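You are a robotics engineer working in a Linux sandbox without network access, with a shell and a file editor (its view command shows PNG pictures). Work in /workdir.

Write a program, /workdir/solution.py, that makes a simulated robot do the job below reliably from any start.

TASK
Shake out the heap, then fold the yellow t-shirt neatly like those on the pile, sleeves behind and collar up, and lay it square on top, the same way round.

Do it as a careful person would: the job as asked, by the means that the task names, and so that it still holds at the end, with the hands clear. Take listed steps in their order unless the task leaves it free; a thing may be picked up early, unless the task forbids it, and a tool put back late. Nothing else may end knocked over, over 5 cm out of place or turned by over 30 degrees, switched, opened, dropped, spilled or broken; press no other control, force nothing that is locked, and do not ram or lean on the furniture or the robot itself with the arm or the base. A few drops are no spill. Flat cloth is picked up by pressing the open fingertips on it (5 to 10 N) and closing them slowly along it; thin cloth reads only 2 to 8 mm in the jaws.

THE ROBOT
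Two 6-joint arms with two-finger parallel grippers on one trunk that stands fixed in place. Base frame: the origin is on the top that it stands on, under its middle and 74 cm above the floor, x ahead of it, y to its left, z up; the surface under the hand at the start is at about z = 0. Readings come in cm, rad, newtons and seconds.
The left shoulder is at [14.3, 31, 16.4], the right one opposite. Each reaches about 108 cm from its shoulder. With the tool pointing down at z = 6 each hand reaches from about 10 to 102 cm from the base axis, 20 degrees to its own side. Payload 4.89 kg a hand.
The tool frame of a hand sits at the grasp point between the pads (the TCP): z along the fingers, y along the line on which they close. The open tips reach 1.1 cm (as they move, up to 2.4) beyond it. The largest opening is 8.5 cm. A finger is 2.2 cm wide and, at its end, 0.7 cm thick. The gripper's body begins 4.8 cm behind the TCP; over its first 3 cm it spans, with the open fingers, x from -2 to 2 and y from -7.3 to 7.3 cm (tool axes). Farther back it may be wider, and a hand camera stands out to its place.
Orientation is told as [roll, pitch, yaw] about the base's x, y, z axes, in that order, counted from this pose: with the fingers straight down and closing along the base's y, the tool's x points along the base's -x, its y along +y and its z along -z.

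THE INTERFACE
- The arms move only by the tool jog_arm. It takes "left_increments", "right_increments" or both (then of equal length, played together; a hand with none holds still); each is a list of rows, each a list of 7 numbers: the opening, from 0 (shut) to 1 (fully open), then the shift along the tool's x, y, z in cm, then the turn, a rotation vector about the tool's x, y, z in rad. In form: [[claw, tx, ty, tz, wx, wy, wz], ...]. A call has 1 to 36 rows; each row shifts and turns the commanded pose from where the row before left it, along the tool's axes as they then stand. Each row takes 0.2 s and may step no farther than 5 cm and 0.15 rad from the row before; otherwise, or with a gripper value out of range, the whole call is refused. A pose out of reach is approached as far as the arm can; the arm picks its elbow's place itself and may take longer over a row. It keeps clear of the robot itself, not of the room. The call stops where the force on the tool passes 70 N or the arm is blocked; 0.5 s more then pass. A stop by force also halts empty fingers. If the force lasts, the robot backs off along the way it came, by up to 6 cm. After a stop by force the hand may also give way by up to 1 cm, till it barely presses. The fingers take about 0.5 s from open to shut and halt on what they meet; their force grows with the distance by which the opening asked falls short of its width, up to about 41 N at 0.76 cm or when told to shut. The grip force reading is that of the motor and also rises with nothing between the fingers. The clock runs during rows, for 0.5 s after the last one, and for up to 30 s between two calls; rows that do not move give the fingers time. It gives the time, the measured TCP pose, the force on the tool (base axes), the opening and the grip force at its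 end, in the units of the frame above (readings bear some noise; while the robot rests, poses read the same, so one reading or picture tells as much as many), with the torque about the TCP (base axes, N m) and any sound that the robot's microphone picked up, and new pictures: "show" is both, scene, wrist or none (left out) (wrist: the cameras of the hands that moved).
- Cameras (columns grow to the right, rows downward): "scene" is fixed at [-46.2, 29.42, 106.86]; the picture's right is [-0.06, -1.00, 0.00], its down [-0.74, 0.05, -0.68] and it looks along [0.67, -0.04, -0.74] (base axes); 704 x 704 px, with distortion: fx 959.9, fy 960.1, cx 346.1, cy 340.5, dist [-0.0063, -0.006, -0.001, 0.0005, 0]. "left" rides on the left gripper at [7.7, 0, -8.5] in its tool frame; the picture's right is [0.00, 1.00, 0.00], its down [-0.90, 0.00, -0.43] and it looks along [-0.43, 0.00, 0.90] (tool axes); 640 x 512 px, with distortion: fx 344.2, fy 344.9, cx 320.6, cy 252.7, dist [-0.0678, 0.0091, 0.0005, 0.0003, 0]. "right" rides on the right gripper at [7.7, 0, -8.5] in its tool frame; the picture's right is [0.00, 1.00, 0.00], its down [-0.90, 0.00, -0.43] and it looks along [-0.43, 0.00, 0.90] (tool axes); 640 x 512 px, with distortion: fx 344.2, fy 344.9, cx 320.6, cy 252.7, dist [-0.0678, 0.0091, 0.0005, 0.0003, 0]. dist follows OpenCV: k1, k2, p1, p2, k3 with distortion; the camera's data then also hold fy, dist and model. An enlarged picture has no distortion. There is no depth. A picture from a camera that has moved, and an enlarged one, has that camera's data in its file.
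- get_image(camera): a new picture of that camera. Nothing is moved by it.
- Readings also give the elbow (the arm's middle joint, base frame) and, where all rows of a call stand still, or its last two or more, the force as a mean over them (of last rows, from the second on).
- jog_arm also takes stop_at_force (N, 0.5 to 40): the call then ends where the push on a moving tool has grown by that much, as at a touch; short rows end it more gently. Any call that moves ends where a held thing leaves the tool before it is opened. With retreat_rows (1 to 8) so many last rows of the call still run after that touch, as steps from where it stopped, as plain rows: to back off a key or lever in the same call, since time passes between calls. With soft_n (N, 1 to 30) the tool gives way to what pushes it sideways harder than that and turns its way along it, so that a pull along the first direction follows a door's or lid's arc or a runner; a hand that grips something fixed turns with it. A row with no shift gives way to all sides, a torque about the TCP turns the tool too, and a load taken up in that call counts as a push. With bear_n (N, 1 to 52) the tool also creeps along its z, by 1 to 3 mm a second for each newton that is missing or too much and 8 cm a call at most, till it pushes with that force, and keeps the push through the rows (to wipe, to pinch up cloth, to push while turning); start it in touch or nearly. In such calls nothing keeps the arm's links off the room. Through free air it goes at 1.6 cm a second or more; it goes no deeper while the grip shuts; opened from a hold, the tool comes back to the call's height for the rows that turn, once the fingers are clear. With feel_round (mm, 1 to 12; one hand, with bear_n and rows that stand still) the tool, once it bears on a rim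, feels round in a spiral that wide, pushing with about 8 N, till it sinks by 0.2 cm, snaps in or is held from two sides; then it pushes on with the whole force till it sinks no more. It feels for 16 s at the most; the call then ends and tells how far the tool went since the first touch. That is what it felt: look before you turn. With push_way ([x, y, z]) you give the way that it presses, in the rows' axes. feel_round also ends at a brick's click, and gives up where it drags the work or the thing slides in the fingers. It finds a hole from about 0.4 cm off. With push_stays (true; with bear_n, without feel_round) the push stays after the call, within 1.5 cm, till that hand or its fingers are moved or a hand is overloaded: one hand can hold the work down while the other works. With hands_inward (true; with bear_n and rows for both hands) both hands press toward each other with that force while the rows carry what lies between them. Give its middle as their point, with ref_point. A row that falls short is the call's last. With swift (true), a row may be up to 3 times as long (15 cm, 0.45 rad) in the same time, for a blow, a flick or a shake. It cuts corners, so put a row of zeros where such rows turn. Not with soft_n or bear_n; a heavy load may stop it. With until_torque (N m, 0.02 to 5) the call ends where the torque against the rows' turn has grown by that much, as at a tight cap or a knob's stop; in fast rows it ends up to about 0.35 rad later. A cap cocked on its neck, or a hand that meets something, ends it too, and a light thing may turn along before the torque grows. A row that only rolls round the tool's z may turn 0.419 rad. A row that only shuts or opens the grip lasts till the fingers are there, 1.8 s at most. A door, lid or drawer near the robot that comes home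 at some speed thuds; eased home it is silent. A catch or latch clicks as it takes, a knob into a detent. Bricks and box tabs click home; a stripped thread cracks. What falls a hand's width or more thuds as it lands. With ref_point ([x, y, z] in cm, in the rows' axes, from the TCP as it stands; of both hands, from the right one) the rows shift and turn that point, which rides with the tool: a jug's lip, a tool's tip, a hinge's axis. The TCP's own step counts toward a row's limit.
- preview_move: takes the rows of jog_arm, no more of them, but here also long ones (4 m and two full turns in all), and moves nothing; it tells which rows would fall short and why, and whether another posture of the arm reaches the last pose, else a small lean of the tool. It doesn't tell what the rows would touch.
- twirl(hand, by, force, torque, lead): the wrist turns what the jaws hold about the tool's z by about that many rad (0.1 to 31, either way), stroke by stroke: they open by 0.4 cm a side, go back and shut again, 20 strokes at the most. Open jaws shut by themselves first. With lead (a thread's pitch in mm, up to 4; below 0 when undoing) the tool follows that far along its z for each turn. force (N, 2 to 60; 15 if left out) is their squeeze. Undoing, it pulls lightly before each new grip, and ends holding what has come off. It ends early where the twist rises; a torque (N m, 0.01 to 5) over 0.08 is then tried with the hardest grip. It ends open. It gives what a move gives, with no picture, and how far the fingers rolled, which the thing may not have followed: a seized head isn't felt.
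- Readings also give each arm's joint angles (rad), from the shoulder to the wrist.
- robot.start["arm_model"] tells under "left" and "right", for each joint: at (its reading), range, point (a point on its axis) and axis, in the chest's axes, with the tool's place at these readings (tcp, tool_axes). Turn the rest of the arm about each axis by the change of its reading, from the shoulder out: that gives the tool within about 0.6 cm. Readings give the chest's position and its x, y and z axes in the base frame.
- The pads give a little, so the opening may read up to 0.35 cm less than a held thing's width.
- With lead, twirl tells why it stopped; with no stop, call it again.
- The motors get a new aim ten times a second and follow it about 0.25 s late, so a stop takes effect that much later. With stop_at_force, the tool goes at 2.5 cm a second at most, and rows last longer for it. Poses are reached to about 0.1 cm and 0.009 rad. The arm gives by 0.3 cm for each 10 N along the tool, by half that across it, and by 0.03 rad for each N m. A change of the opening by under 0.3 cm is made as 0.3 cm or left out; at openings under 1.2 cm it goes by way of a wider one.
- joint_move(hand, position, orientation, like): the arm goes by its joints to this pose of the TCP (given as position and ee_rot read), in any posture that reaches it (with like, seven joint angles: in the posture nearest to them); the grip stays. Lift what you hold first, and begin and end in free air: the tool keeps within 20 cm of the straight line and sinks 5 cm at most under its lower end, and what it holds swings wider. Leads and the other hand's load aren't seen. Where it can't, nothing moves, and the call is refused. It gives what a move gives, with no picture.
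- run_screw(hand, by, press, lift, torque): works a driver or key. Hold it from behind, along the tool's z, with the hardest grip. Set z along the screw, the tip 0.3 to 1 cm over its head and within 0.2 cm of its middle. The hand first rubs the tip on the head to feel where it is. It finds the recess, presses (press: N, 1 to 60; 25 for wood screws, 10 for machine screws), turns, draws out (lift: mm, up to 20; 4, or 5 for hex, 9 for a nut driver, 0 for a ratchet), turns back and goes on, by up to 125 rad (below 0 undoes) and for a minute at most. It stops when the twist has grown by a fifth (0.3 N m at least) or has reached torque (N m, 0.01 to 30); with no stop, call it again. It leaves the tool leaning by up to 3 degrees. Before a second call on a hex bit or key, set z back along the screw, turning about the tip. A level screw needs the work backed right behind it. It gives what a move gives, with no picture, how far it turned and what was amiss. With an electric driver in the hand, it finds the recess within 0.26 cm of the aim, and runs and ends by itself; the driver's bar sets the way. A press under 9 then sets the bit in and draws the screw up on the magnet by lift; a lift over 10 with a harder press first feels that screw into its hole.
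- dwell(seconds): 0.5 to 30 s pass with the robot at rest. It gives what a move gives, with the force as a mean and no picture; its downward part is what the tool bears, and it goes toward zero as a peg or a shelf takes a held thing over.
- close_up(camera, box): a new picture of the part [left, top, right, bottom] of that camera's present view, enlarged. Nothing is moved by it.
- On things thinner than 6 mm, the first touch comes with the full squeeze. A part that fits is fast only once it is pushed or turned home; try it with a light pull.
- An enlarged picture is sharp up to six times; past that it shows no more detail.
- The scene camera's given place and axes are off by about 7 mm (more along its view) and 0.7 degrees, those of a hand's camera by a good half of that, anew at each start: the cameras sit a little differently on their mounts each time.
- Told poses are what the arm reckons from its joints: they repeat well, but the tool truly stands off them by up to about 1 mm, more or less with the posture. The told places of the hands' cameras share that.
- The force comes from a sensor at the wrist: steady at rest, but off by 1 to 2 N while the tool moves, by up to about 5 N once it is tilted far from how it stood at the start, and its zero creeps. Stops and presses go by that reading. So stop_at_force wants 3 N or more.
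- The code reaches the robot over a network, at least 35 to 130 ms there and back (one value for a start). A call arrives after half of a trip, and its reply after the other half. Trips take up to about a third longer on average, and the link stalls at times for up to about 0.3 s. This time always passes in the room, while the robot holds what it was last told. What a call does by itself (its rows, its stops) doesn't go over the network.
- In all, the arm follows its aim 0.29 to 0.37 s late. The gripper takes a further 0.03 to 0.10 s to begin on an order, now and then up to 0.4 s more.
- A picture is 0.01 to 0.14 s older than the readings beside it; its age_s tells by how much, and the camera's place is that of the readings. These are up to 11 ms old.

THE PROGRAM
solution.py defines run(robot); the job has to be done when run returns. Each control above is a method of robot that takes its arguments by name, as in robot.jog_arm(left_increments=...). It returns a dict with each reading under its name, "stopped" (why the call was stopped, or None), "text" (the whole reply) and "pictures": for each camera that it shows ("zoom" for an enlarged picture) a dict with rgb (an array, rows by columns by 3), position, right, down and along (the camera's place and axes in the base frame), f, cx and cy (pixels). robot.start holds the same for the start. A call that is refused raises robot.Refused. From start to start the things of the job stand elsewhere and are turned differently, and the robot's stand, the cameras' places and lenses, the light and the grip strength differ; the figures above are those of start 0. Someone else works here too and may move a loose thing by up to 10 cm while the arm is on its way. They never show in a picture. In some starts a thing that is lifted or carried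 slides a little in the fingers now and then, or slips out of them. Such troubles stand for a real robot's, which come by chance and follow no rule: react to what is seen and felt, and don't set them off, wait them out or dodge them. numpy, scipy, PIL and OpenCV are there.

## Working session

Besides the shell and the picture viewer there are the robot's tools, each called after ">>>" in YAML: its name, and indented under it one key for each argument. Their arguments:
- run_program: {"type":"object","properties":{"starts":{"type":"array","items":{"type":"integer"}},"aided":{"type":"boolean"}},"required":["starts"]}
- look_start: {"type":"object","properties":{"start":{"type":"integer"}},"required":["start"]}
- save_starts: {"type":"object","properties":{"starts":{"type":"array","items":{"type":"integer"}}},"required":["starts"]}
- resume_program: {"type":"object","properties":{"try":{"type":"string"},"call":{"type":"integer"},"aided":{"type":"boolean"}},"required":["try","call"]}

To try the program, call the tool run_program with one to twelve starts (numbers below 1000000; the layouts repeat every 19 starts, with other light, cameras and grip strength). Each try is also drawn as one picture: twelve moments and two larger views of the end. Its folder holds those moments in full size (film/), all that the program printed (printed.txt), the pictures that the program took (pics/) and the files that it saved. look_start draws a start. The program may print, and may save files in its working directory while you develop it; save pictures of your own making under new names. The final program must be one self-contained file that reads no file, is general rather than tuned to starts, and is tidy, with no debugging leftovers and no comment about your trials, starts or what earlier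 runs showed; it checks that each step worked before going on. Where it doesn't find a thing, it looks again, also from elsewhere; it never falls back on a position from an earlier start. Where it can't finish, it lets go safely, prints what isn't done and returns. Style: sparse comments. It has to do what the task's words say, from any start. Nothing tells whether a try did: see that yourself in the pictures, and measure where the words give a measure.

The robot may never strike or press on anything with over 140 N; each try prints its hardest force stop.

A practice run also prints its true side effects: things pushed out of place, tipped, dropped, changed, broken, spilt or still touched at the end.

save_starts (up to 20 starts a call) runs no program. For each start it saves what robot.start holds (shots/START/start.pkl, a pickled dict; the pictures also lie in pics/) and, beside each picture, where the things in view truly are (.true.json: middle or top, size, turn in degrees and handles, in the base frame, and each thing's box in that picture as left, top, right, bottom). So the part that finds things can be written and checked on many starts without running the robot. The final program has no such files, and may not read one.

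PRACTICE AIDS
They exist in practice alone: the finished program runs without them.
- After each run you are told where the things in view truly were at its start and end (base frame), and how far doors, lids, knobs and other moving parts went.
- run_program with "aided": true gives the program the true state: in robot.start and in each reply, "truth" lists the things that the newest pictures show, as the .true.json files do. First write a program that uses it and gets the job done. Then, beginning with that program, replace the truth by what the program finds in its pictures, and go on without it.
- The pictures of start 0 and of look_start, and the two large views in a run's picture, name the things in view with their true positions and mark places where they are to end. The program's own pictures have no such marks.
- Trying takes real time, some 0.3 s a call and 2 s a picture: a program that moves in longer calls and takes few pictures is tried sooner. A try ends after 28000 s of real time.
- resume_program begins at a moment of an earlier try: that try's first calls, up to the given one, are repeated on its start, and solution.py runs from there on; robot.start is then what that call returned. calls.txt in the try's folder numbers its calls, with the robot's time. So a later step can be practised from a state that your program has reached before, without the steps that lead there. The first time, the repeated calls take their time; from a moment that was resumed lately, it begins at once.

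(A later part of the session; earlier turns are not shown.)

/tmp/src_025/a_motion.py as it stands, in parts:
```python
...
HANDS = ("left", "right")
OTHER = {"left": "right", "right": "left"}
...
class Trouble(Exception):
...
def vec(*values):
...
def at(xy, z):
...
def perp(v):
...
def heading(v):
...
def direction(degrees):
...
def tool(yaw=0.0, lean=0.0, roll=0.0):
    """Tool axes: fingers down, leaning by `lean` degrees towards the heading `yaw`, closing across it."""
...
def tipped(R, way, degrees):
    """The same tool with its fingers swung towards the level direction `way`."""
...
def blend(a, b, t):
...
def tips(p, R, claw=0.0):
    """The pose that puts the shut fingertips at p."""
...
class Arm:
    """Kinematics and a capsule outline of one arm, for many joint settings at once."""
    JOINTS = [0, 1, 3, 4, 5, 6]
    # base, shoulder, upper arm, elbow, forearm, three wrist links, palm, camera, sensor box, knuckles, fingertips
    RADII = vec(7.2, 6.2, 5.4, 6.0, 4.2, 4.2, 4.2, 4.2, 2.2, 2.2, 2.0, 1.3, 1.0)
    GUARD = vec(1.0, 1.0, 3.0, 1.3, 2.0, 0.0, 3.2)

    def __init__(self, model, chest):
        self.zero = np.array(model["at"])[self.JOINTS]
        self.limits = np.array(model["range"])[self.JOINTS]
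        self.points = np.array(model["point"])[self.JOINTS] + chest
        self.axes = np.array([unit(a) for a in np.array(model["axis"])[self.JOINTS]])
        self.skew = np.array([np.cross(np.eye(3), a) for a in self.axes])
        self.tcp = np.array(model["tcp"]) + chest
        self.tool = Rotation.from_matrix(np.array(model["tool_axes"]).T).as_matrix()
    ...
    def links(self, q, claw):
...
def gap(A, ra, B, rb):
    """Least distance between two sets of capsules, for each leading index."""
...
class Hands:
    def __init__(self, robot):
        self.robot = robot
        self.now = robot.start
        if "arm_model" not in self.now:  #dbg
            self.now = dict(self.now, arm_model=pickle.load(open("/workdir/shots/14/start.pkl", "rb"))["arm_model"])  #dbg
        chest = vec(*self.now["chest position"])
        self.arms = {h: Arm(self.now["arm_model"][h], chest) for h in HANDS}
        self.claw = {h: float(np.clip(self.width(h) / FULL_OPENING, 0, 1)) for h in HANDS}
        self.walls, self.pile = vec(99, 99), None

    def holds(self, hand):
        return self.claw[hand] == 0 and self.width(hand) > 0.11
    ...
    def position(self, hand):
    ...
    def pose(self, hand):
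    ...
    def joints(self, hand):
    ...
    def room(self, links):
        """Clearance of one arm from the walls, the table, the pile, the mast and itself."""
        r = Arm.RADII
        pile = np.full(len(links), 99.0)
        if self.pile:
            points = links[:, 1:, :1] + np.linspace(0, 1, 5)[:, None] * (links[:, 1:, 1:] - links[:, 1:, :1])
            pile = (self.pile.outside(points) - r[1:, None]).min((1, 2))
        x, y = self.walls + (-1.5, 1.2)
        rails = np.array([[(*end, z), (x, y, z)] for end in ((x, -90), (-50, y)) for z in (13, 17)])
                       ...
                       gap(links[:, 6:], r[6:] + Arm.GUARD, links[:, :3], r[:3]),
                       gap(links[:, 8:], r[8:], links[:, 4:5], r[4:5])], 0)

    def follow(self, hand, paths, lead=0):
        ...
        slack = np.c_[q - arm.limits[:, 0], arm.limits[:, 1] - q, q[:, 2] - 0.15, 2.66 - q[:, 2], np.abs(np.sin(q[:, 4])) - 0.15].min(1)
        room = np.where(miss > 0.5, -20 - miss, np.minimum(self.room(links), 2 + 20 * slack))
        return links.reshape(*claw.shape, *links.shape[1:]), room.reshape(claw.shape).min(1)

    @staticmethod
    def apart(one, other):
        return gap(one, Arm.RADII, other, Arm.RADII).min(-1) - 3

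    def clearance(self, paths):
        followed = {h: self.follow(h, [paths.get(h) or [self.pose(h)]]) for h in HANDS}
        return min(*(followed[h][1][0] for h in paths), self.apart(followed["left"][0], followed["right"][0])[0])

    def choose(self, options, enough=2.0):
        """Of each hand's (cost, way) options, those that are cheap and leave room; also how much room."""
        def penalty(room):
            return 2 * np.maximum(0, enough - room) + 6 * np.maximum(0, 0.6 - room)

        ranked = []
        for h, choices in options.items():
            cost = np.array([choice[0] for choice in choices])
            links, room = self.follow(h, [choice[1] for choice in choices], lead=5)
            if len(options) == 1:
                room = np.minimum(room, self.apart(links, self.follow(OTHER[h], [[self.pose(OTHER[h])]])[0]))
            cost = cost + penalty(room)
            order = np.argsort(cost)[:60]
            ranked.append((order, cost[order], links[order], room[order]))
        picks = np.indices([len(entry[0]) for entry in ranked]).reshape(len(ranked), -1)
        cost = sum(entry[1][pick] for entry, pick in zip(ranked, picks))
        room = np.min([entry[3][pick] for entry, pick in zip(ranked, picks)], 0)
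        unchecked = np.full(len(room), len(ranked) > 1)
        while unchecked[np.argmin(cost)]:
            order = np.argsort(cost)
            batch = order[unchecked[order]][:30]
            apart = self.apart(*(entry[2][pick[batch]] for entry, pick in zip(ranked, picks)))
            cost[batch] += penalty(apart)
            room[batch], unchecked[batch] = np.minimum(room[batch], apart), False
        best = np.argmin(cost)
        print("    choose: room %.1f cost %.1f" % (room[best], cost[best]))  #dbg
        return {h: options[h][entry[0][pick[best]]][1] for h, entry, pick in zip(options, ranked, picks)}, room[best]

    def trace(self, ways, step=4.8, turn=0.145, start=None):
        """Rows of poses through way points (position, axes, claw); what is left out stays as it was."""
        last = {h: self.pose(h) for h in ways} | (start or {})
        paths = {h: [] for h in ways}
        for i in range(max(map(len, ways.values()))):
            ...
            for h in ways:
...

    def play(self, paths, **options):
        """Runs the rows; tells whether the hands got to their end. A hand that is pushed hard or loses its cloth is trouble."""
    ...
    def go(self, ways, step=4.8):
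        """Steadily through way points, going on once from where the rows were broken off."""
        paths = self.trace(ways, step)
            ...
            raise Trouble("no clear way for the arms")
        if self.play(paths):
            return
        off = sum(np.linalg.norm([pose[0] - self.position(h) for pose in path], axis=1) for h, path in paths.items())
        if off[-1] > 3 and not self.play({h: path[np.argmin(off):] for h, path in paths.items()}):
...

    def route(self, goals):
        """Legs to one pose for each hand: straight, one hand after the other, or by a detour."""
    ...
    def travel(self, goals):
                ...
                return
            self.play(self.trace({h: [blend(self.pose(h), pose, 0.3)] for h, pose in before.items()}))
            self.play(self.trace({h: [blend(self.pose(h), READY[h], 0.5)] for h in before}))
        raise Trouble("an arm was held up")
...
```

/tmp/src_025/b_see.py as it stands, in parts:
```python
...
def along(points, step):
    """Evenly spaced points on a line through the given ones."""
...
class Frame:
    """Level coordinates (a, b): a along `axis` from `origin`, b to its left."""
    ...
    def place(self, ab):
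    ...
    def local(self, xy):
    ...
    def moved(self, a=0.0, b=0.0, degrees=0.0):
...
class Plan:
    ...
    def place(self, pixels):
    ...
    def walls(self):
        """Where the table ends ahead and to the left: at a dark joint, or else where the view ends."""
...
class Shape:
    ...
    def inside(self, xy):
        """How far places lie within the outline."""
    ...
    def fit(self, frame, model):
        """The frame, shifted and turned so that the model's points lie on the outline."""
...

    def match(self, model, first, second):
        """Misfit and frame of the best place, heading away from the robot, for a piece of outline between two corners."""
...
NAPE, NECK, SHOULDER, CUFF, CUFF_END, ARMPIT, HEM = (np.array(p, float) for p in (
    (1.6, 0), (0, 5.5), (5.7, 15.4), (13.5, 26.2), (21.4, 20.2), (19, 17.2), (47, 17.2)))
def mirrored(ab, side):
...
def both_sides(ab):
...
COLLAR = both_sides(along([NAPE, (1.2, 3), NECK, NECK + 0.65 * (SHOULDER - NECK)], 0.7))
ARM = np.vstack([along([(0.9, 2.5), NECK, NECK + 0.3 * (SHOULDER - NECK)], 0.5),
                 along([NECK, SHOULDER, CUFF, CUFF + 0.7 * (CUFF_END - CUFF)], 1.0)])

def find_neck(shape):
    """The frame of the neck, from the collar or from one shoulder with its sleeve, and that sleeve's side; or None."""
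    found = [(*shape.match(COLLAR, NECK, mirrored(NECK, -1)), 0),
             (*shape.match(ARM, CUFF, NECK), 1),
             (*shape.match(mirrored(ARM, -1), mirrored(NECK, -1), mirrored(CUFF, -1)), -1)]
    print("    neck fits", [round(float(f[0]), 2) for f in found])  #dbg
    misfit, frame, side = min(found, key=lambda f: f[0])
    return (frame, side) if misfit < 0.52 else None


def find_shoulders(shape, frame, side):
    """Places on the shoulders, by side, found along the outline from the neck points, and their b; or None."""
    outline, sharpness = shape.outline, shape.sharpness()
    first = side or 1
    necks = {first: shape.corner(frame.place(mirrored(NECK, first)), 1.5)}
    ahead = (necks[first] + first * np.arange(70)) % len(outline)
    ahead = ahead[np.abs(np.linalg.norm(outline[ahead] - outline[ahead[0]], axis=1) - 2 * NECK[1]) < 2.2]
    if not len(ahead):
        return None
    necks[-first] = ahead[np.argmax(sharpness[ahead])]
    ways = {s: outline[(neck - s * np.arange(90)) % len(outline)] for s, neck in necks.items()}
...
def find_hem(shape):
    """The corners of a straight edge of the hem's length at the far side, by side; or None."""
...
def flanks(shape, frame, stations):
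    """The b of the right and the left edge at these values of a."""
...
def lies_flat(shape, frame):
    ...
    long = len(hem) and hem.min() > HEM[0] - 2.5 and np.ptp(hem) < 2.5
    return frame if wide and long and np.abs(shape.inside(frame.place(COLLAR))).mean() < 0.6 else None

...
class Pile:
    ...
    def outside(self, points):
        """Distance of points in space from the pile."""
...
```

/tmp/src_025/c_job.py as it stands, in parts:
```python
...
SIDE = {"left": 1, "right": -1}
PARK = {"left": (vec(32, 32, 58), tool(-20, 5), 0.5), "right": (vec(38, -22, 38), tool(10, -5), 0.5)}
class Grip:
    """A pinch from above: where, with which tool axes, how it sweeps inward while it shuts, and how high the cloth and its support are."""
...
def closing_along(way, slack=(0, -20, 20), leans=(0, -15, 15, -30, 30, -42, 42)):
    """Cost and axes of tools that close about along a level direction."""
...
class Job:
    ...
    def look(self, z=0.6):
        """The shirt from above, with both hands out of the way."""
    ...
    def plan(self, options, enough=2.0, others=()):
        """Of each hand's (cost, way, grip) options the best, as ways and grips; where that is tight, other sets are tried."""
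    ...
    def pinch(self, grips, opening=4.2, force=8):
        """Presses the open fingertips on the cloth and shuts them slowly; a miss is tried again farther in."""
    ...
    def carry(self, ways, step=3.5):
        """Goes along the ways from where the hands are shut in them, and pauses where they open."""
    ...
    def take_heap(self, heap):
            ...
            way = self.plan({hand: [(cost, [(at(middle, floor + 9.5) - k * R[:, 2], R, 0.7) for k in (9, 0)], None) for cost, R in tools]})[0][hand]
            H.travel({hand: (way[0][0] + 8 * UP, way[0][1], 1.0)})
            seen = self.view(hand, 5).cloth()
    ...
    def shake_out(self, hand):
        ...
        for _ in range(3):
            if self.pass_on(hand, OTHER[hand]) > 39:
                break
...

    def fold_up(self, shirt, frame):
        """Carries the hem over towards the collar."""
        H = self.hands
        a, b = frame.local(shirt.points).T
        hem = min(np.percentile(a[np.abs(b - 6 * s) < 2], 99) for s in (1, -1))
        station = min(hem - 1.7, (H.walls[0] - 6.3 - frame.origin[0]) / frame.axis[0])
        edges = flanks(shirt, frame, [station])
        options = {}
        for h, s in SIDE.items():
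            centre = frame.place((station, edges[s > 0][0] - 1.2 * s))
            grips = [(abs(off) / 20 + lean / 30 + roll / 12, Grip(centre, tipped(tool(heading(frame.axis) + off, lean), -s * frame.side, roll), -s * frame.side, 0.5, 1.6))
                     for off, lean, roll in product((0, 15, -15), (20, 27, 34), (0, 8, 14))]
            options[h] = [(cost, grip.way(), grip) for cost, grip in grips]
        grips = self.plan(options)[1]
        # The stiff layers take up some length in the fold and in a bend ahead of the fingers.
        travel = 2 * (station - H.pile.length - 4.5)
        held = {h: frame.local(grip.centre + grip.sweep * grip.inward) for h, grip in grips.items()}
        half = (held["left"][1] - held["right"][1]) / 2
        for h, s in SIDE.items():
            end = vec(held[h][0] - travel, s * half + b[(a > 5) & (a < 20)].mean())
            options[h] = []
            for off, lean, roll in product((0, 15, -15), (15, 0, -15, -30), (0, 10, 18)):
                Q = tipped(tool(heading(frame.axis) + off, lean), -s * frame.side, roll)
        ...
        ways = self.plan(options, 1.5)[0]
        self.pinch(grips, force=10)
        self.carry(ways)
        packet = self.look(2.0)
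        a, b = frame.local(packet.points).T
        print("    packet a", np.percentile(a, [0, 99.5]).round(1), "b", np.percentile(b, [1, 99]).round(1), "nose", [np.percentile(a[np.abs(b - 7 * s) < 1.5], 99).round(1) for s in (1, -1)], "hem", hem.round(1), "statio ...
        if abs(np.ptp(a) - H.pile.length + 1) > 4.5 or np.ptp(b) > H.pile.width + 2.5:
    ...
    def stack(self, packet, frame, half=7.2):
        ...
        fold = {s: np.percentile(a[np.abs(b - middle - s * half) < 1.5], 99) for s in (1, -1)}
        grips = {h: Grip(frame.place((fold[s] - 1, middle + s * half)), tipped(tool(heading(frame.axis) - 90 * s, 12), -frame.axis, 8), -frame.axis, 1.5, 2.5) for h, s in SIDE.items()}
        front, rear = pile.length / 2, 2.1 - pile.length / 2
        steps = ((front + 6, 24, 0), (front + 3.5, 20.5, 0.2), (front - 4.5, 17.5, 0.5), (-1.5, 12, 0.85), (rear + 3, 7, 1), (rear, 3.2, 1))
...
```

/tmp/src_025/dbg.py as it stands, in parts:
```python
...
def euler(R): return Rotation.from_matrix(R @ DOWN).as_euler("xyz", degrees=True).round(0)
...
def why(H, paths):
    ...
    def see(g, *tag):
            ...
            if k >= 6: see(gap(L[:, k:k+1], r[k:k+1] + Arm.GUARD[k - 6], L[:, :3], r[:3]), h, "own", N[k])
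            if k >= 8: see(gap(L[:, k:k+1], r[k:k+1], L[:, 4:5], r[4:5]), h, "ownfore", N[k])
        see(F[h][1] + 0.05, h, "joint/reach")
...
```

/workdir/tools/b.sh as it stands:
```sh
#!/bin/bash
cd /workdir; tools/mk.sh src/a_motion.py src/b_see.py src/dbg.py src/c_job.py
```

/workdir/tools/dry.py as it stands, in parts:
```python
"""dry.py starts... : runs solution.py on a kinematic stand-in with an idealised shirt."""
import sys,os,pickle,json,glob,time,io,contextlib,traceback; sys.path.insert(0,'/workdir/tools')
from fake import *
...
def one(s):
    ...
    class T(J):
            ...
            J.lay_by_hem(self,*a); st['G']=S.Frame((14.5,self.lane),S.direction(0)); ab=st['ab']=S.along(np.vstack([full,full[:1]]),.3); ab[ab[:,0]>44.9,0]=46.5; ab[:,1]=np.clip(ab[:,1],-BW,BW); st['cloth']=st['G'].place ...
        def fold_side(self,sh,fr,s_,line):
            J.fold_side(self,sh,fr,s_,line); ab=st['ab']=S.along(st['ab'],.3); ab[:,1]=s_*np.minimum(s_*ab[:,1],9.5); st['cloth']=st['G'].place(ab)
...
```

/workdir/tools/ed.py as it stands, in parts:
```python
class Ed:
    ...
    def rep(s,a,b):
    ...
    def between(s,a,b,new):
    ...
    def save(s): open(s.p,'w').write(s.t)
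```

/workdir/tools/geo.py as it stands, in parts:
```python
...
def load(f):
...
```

```bash
cd /workdir && cat > /tmp/e.py <<'EOF'
import sys; sys.path.insert(0,'/workdir/tools')
from ed import Ed
e=Ed('a_motion.py')
e.rep("""    GUARD = vec(1.0, 1.0, 3.0, 1.3, 2.0, 0.0, 3.2)
""","""    # The room that the robot keeps between the hand's parts and the arm's base, and between them and the forearm.
    GUARD, FOREARM_GUARD = vec(1.0, 1.0, 3.0, 1.3, 2.0, 0.0, 3.2), vec(0.0, 4.0, 0.0, 0.0, 0.0)
""")
e.rep("gap(links[:, 8:], r[8:], links[:, 4:5], r[4:5])], 0)","gap(links[:, 8:], r[8:] + Arm.FOREARM_GUARD, links[:, 4:5], r[4:5])], 0)")
e.rep("""        self.walls, self.pile = vec(99, 99), None
""","""        self.walls, self.pile = vec(99, 99), None
        self.snags = {h: [] for h in HANDS}
""")
e.rep("""        room = np.where(miss > 0.5,""","""        for snag in self.snags[hand]:
            slack = np.minimum(slack, np.abs(q - snag).max(1) / 2 - 0.15)
        room = np.where(miss > 0.5,""")
e.between("""        if self.play(paths):
            return
""","""    def route(""","""        before, done = {h: self.pose(h) for h in ways}, 0
        for _ in range(2):
            if self.play({h: path[done:] for h, path in paths.items()}):
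                return
            off = sum(np.linalg.norm([pose[0] - self.position(h) for pose in path], axis=1) for h, path in paths.items())
            if off[-1] < 3:
                return
            done = int(np.argmin(off))
        self.note_snags({h: path[-1] for h, path in paths.items()})
        self.play({h: [(*pose[:2], self.claw[h]) for pose in path[:done][::-1] + [before[h]]] for h, path in paths.items()})
        raise Trouble("an arm was held up")

    def note_snags(self, goals):
        \"\"\"Remembers the postures in which arms were held up, so that later ways keep off them.\"\"\"
        for h, goal in goals.items():
            if np.linalg.norm(self.position(h) - goal[0]) > 1.5:
                self.snags[h].append(self.joints(h))

""")
e.rep('''"""Steadily through way points, going on once from where the rows were broken off."""''','''"""Steadily through way points; where an arm is held up twice, back along them."""''')
e.rep("""            self.play(self.trace({h: [blend(self.pose(h), pose, 0.3)] for h, pose in before.items()}))
""","""            self.note_snags(leg)
            self.play(self.trace({h: [blend(self.pose(h), pose, 0.3)] for h, pose in before.items()}))
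""")
e.save()

e=Ed('dbg.py')
e.rep("if k >= 8: see(gap(L[:, k:k+1], r[k:k+1], L","if k >= 8: see(gap(L[:, k:k+1], r[k:k+1] + Arm.FOREARM_GUARD[k - 8], L")
e.save()

e=Ed('b_see.py')
e.rep("""ARM = np.vstack(""","""YOKE = both_sides(along([NAPE, (1.2, 3), NECK, SHOULDER], 0.7))
ARM = np.vstack(""")
e.between("def find_neck(shape):","def find_shoulders","""def find_neck(shape):
    \"\"\"The frame of the neck and the side of the sleeve that showed it (0 if the collar or the hem did); or None.\"\"\"
    found = [(*shape.match(COLLAR, NECK, mirrored(NECK, -1)), 0),
             (*shape.match(ARM, CUFF, NECK), 1),
             (*shape.match(mirrored(ARM, -1), mirrored(NECK, -1), mirrored(CUFF, -1)), -1)]
    print("    neck fits", [round(float(f[0]), 2) for f in found])  #dbg
    misfit, frame, side = min(found, key=lambda f: f[0])
    if misfit < 0.52:
        return frame, side
    hem = find_hem(shape)
    if not hem:
        return None
    frame = Frame((hem[1] + hem[-1]) / 2, -perp(hem[1] - hem[-1]))
    a, b = frame.local(shape.outline).T
    frame = shape.fit(frame.moved(a.min(), np.mean(flanks(shape, frame, [a.min() + 4]))), YOKE)
    print("    yoke", round(shape.misfit(frame, YOKE), 2))  #dbg
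    return (frame, 0) if shape.misfit(frame, YOKE) < 0.7 else None


""")
e.rep("""    def match(self, model, first, second):""","""    def misfit(self, frame, model):
        return np.abs(self.inside(frame.place(model))).mean()

    def match(self, model, first, second):""")
e.rep("""np.abs(shape.inside(frame.place(COLLAR))).mean() < 0.6 else None""","""shape.misfit(frame, COLLAR) < 0.8 else None""")
e.save()

e=Ed('c_job.py')
e.rep("""hand = "right" if middle[1] < 28 else "left\"""","""hand = "right" if middle[1] < 0 else "left\"""")
e.rep("OTHER[hand]) > 39:","OTHER[hand]) > 46:")
e.between("    @staticmethod\n    def turning(","    def fold_up(","""    @staticmethod
    def turning(crease, s, edges, sleeve):
        \"\"\"Options for taking the shirt's side at one of the (cost, place) edges and turning it over the crease.\"\"\"
        out, options = s * crease.side, []
        tools = [(cost, R, 2.1) for cost, R in closing_along(out, (0, -20, 20, -40, 40), (0, -15, 15, -30, 30) if sleeve else (0, 15, 21, 27))]
        if sleeve:
            tools += [(cost + 3, R, 0.0) for cost, R in closing_along(crease.axis, (0,), (0, -20, 20))]
        low = (2.3 if sleeve else 1.6) + 0.8 * (s > 0)
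        for (cost, R, sweep), (extra, edge) in product(tools, edges):
            grip = Grip(edge - (1.0 if sweep else 2.2) * out, R, -out, sweep, 1.2 if sleeve else 0.7)
            r = (grip.centre - crease.origin) @ out - sweep
            pivot = grip.centre - (sweep + r) * out
            r = max(r, 3.5)
            arc = [(r * u, 1.2 + r * z) for u, z in ((0.87, 0.42), (0.5, 0.8), (0, 1), (-0.38, 0.87), (-0.77, 0.5))]
            arc += [(-r - 0.3, low + 0.5), (-r, low)]
            for share in (1, 0.5, 0):
                way = [tips(at(pivot + u * out, z), tipped(R, out, share * roll)) for (u, z), roll in zip(arc, (-5, 0, 8, 16, 24, 32, 35))]
                # The opened fingers brush on, which lays the gripped edge flat.
                way += [tips(at(pivot - (r + u) * out, low + z), way[-1][1], 0.3) for u, z in ((0, 0), (3, 0.5), (4, 8))]
                options.append((cost + (1 - share) * (1 if sleeve else 3) + extra, grip.way() + way, grip))
        return options

    def fold_side(self, shirt, frame, s):
        \"\"\"Turns one side with its sleeve over; gives the crease. That runs inward, since the hem half widens again when it hangs.\"\"\"
        H = self.hands
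        a, b = frame.local(shirt.outline).T
        b = s * b
        end = min(np.median(a[(a > 35) & (np.abs(b) < 9)]) - 2.5, (H.walls[0] - 7.5 - frame.place((0, s * HEM[1]))[0]) / frame.axis[0])
        spots = [np.argmax(np.where(np.abs(a - station) < 1, b, -99)) for station in (10, 12.5, 15, 17.5)]
        # A sleeve that is turned far under would reach out beyond a wide crease.
        line = H.pile.width / 2 - np.clip(19.3 - b[spots[1]], 0.4, 1.4)
        top, bottom = frame.place([(12.5, s * line), (44, s * (H.pile.width / 2 - 2.6))])
        crease = Frame(top, bottom - top)
        cuff = [(0.3 * abs(a[i] - 12.5) + 0.3 * (b.max() - b[i]), shirt.outline[i]) for i in spots]
        sleeve = self.turning(crease, s, cuff, True)
        hem = self.turning(crease, s, [(0, frame.place((end, s * b[np.abs(a - end) < 1].max())))], False)
        ways, grips = self.plan({"left": sleeve, "right": hem}, 1.3, [{"left": hem, "right": sleeve}, {"left": sleeve}])
        print("    line", round(line, 1), "sleeve", b[spots].round(1))  #dbg
        for h in ways: print("   ", h, grips[h].centre.round(1), euler(grips[h].axes), euler(ways[h][-1][1]))  #dbg
        self.pinch(grips)
        self.carry(ways)
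        return crease

    def tuck_in(self, tip, out, excess):
        \"\"\"Takes a sleeve's tip by its top layer and moves it onto the folded side.\"\"\"
        options = []
        for cost, R in closing_along(perp(out), (0, -20, 20), (0, -20, 20, -35, 35)):
            grip = Grip(tip - 4 * out, R, -out, height=2.5)
            way = [tips(at(grip.centre - u * out, z), R, claw) for u, z, claw in
                   ((1, 5, 0), (excess + 3.5, 5, 0), (excess + 4, 3.5, 0), (excess + 4, 3.5, 0.3), (excess + 5, 10, 0.3))]
            options.append((cost, grip.way() + way, grip))
        ways, grips = self.plan({"left": options}, 1.3)
        self.pinch(grips, 3.4, 4)
        self.carry(ways)

    def fold_sides(self, shirt, frame):
        stations = np.arange(-6, 32)
        for s in (-1, 1):
            outline = frame.local(shirt.outline[::4])
            fixed = outline[(np.abs(outline[:, 1]) < 6) & (outline[:, 0] < 5) | (s * outline[:, 1] < -6) & (outline[:, 0] < 43)]
            crease = self.fold_side(shirt, frame, s)
            for tucked in (False, True):
                shirt = self.look(1.3)
                edge = s * flanks(shirt, crease, stations)[s > 0]
                bulge = (edge - np.median(edge[(stations > 8) & (stations < 20)]))[stations < 10]
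                print("    side", s, "edge", edge[::3].round(1), "bulge", bulge.max().round(1), "hem", frame.local(shirt.outline)[:, 0].max().round(1), frame.origin.round(1), round(heading(frame.axis), 1))  #dbg
                if edge.min() < -3.5 or np.median(edge) > 1.2 or edge.max() > (2.0 if tucked else 4.5):
                    raise Trouble("a side did not fold over neatly")
                if tucked or bulge.max() < 1.4:
                    break
                i = np.argmax(bulge)
                self.tuck_in(crease.place((stations[i], s * edge[i])), s * crease.side, bulge[i])
            frame = shirt.fit(frame, fixed)
        return shirt, frame

""")
e.between("        a, b = frame.local(shirt.points).T\n        hem = min(","        held = {h: frame.local(","""        a, b = frame.local(shirt.points).T
        hem = min(np.percentile(a[np.abs(b - 5 * s) < 2], 99) for s in (1, -1))
        station = min(hem - 1.7, (H.walls[0] - 6.3 - frame.origin[0]) / frame.axis[0])
        edges = flanks(shirt, frame, [station])
        options = {}
        for h, s in SIDE.items():
            # The tool is rolled so that its outer finger runs on the table and scoops up all layers.
            centre = frame.place((station, edges[s > 0][0] - 0.7 * s))
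            grips = [(abs(off) / 20 + lean / 30 + abs(roll - 22) / 6,
                      Grip(centre, tipped(tool(heading(frame.axis) + off, lean), -s * frame.side, roll), -s * frame.side, 0.9, 0.8))
                     for off, lean, roll in product((0, 15, -15), (20, 27, 34), (10, 16, 22, 27))]
            options[h] = [(cost, grip.way() + [tips(at(centre + grip.sweep * grip.inward, 0.5), grip.axes)], grip) for cost, grip in grips]
        grips = self.plan(options)[1]
        for h in grips: print("   ", h, grips[h].centre.round(1), euler(grips[h].axes))  #dbg
        # The stiff layers take up some length in the fold and in a bend ahead of the fingers.
        travel = 2 * (station - H.pile.length - 3.8)
""")
e.rep("product((0, 15, -15), (15, 0, -15, -30), (0, 10, 18)):","product((0, 15, -15), (15, 0, -15, -30), (10, 18, 26)):")
e.rep("""        self.pinch(grips, force=10)
        self.carry(ways)
""","""        print("    land", [euler(ways[h][-1][1]) for h in HANDS])  #dbg
        self.pinch(grips, force=10)
        self.carry(ways)
""")
e.rep("np.abs(b - 7 * s) < 1.5], 99).round(1)","np.abs(b - 6.5 * s) < 1.5], 99).round(1)")
e.rep("12), -frame.axis, 8), -frame.axis, 1.5, 2.5)","12), -frame.axis, 15), -frame.axis, 1.5, 2.0)")
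e.rep("2.1 - pile.length / 2","2.4 - pile.length / 2")
e.save()
EOF
python /tmp/e.py && sed -i 's/def fold_side(self,sh,fr,s_,line):/def fold_side(self,sh,fr,s_):/; s/J.fold_side(self,sh,fr,s_,line); ab=st\[.ab.\]=S.along(st\[.ab.\],.3); ab\[:,1\]=s_\*np.minimum(s_\*ab\[:,1\],9.5); st\[.cloth.\]=st\[.G.\].place(ab)/r=J.fold_side(self,sh,fr,s_); ab=st["ab"]=S.along(st["ab"],.3); ab[:,1]=s_*np.minimum(s_*ab[:,1],10.5-0.078*ab[:,0]); st["cloth"]=st["G"].place(ab); return r/' tools/dry.py && tools/b.sh && time python tools/dry.py 14 2>&1 | cut -c1-170 | grep -v choose
```

```text
===== 14
@0 survey
walls [64.  55.5]
pile [ 14.8 -19.7] -5.9 [25.4 22.6  6.6]
    pairs []
@4 take_heap
@8 pass_on
    length 25.8
@28 pass_on
    length 47.1
@45 lay_across
    neck fits [0.09, 0.43, 0.12]
@59 lay_by_shoulders
    neck fits [0.09, 0.83, 0.8]
    flat? widths [34.5 34.6 34.6 34.7 34.6] middles [-0.   0.  -0.  -0.   0.1] collar 0.08 hem [47.3 47.4] sleeves -20.2 20.2 [11.3 18.5] -0.0
@78 fold_side
    line 10.9 sleeve [20.2 20.2 20.2 20.2]
    left [24.4 -0.7] [0. 0. 4.] [0. 0. 4.]
    right [56.1  2.2] [  0. -21.  24.] [-33.  -6.  32.]
    side -1 edge [-1.4 -1.4 -1.4 -1.5 -1.5 -1.5 -1.5 -1.6 -1.5 -1.6 -1.7 -1.6 -1.7] bulge 0.2 hem 47.2 [11.3 18.5] -0.0
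@92 fold_side
    line 10.9 sleeve [19.9 19.9 19.9 19.9]
    left [24.9 37.3] [-0. 15. -4.] [36. 12.  5.]
    right [55.9 34.6] [  0. -21.  16.] [ 38. -28.  -0.]
    side 1 edge [-1.4 -1.4 -1.4 -1.4 -1.4 -1.5 -1.5 -1.6 -1.5 -1.6 -1.5 -1.6 -1.5] bulge 0.2 hem 47.0 [11.5 18.4] -0.1
@104 fold_up
    left [56.3 24.8] [-24. -25.  11.]
    right [56.3 12.3] [ 24. -25. -11.]
    land [array([-12.,  29.,  -6.]), array([ 10., -15.,  -3.])]
    packet a [ 0.2 22.5] b [-9.4  9.6] nose [np.float64(22.5), np.float64(22.5)] hem 46.5 station 44.8
@116 stack
pile [ 14.8 -19.7] -5.9 [25.4 22.6  6.6]
    place [array([-26., -24., -90.]), array([-5., 17., 83.])]
@136 check_stack
    edges off (rear, right / front, left) [[0.8, 0.8], [-0.6, -0.8]] fill 1.0
The yellow shirt lies folded on the pile.
lane 18.5 time 139 cpu 9
real	0m10.614s
user	0m10.175s
sys	0m0.374s
```

```bash
cd /workdir && (python tools/dry.py -q 0 1 2 3 4 5 6 7 8 9 > /tmp/d1.txt 2>&1 & python tools/dry.py -q 10 11 12 13 15 16 17 18 > /tmp/d2.txt 2>&1; wait); cat /tmp/d1.txt /tmp/d2.txt | grep -v "walls\|pile \[\|lies folded" | cut -c1-150
```

```text
===== 0
@79 fold_side     choose: room 0.7 cost 3.6
@79 fold_side   tight 0.6 (0.7, 'left', 'joint/reach', 0)
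@137 check_stack lane 24.0 time 141 cpu 9
===== 1
@92 fold_side     choose: room 0.7 cost 3.6
@137 check_stack lane 20.3 time 140 cpu 9
===== 2
@138 check_stack lane 24.0 time 141 cpu 8
===== 3
@92 fold_side     choose: room 0.7 cost 3.6
@92 fold_side   tight 1.0 (1.0, 'left', 'own', 'cam', 0)
@137 check_stack lane 20.2 time 141 cpu 8
===== 4
@92 fold_side     choose: room 0.9 cost 3.2
@136 check_stack lane 18.5 time 139 cpu 8
===== 5
@92 fold_side     choose: room 0.9 cost 3.2
@117 stack     choose: room 1.0 cost 6.7
@117 stack   tight 1.0 (1.0, 'right', 'ownfore', 'cam', 5)
@117 stack   tight 1.0 (1.0, 'right', 'own', 'tips', 3)
@117 stack   tight -0.1 (-0.1, 'arms', 'tips-box', 3)
@137 check_stack lane 18.5 time 140 cpu 8
===== 6
@137 check_stack lane 22.2 time 140 cpu 9
===== 7
@78 fold_side   tight 1.0 (1.0, 'left', 'wall', 'el', 6)
@78 fold_side   tight travel 1.0 (1.0, 'left', 'wall', 'el', 0)
@92 fold_side     choose: room 0.9 cost 3.2
@136 check_stack lane 18.5 time 140 cpu 8
===== 8
@92 fold_side     choose: room 0.8 cost 3.5
@136 check_stack lane 19.7 time 140 cpu 8
===== 9
@91 fold_side     choose: room 0.9 cost 3.2
@116 stack   tight 0.7 (0.7, 'right', 'ownfore', 'cam', 4)
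@137 check_stack     choose: room 0.8 cost 5.4
@137 check_stack   tight travel 0.8 (0.8, 'right', 'pile', 'sh', 2)
@137 check_stack lane 18.5 time 140 cpu 8
===== 10
@91 fold_side     choose: room 0.9 cost 3.2
@91 fold_side   tight 1.0 (1.0, 'left', 'own', 'cam', 0)
@116 stack   tight 0.9 (0.9, 'left', 'wall', 'el', 3)
@136 check_stack   tight travel -0.8 (-0.7, 'left', 'joint/reach', 0)
@136 check_stack lane 18.5 time 140 cpu 10
===== 11
@3 take_heap     choose: room -1.2 cost 18.2
@3 take_heap Trying again: the arms cannot reach there
@5 take_heap     choose: room -1.4 cost 19.4
@5 take_heap Trying again: the arms cannot reach there
@7 take_heap     choose: room -1.4 cost 19.4
@7 take_heap Trying again: the arms cannot reach there
@8 take_heap     choose: room -1.4 cost 19.4
@8 take_heap Trying again: the arms cannot reach there
@10 take_heap     choose: room -1.4 cost 19.4
@10 take_heap Trying again: the arms cannot reach there
@12 take_heap     choose: room -1.4 cost 19.4
@12 take_heap Trying again: the arms cannot reach there
@13 take_heap     choose: room -1.4 cost 19.4
@13 take_heap Trying again: the arms cannot reach there
@15 take_heap     choose: room -1.4 cost 19.4
@15 take_heap Trying again: the arms cannot reach there
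@15 take_heap Not done: the shirt is not folded on the pile, because the arms cannot reach there
@15 take_heap lane None time 16 cpu 3
===== 12
@91 fold_side     choose: room 0.9 cost 3.2
@135 check_stack lane 18.5 time 139 cpu 8
===== 13
@94 fold_side     choose: room 0.9 cost 3.2
@138 check_stack lane 18.5 time 142 cpu 9
===== 15
@92 fold_side     choose: room 0.9 cost 3.2
@136 check_stack lane 18.5 time 140 cpu 9
===== 16
@92 fold_side     choose: room 0.9 cost 3.2
@137 check_stack lane 18.5 time 139 cpu 9
===== 17
@79 fold_side   tight 1.0 (1.0, 'left', 'wall', 'el', 6)
@79 fold_side   tight travel 1.0 (1.0, 'left', 'wall', 'el', 0)
@92 fold_side     choose: room 0.9 cost 3.2
@137 check_stack lane 18.5 time 140 cpu 8
===== 18
@3 take_heap     choose: room -1.3 cost 18.6
@3 take_heap Trying again: the arms cannot reach there
@5 take_heap     choose: room -1.4 cost 19.7
@5 take_heap Trying again: the arms cannot reach there
@7 take_heap     choose: room -1.4 cost 19.7
@7 take_heap Trying again: the arms cannot reach there
@9 take_heap     choose: room -1.4 cost 19.7
@9 take_heap Trying again: the arms cannot reach there
@10 take_heap     choose: room -1.4 cost 19.7
@10 take_heap Trying again: the arms cannot reach there
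@12 take_heap     choose: room -1.4 cost 19.7
@12 take_heap Trying again: the arms cannot reach there
@13 take_heap     choose: room -1.4 cost 19.7
@13 take_heap Trying again: the arms cannot reach there
@15 take_heap     choose: room -1.4 cost 19.7
@15 take_heap Trying again: the arms cannot reach there
@15 take_heap Not done: the shirt is not folded on the pile, because the arms cannot reach there
@15 take_heap lane None time 16 cpu 3
```

```bash
cd /workdir && cat > /tmp/e.py <<'EOF'
import sys; sys.path.insert(0,'/workdir/tools')
from ed import Ed
e=Ed('c_job.py')
e.between("""            middle = heap.middle
            hand = "right" if""","""            H.travel({hand: (way[0][0] + 8""","""            middle = heap.middle
            floor = H.pile.top * (H.pile.outside(at(middle, 0)) < 2)
            tools = [(lean / 25 + abs(yaw - 20) / 60, tipped(tool(yaw), direction(way), lean))
                     for yaw, (lean, way) in product((20, 50, -10, -40), [(0, 0), *product((12, 24, 36), range(0, 360, 45))])]
            options = [(cost, [(at(middle, floor + 9.5) - k * R[:, 2], R, 0.7) for k in (9, 0)], None) for cost, R in tools]
            for hand in HANDS[::1 if middle[1] > 0 else -1]:
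                H.travel({OTHER[hand]: PARK[OTHER[hand]]})
                ways, room = H.choose({hand: options})
                if room > 0.3:
                    break
            way = ways[hand]
""")
e.save()
EOF
python /tmp/e.py && tools/b.sh && sed -i 's/^            H.travel({hand: (way\[0\]\[0\] + 8 \* UP, way\[0\]\[1\], 1.0)})/&/' src/c_job.py && for s in 11 18 12 0; do python tools/dry.py $s | grep -A4 "take_heap" | head -5; done; python - <<'EOF'
import json,glob
for s in range(19):
    T={t['name']:t for f in glob.glob(f'/workdir/shots/{s}/pics/*.true.json') for t in json.load(open(f))['things']}
    print(s,T['yellow t-shirt']['centre'][:2],end='; ')
EOF
```

```text
@3 take_heap
    choose: room 2.4 cost 0.5
@8 pass_on
    choose: room 6.9 cost 0.1
    length 25.8
@3 take_heap
    choose: room 2.1 cost 0.5
@8 pass_on
    choose: room 6.9 cost 0.1
    length 25.8
@3 take_heap
    choose: room 2.0 cost 0.0
@8 pass_on
    choose: room 6.9 cost 0.1
    length 25.8
@4 take_heap
    choose: room 3.7 cost 0.5
@9 pass_on
    choose: room 6.8 cost 0.1
    length 25.8
0 [27.6, 47.9]; 1 [30.3, 27.9]; 2 [31.6, 47.7]; 3 [29.4, 35.9]; 4 [31.5, 29.6]; 5 [28.8, 28.5]; 6 [27.6, 27.3]; 7 [28.8, 20.2]; 8 [26.0, 28.6]; 9 [26.6, 27.2]; 10 [30.4, 20.0]; 11 [23.6, 17.2]; 12 [26.9, 17.0]; 13 [27.3, 17.5]; 14 [30.5, 26.7]; 15 [30.9, 34.9]; 16 [30.7, 36.9]; 17 [31.5, 23.7]; 18 [22.3, 16.6]; 
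```

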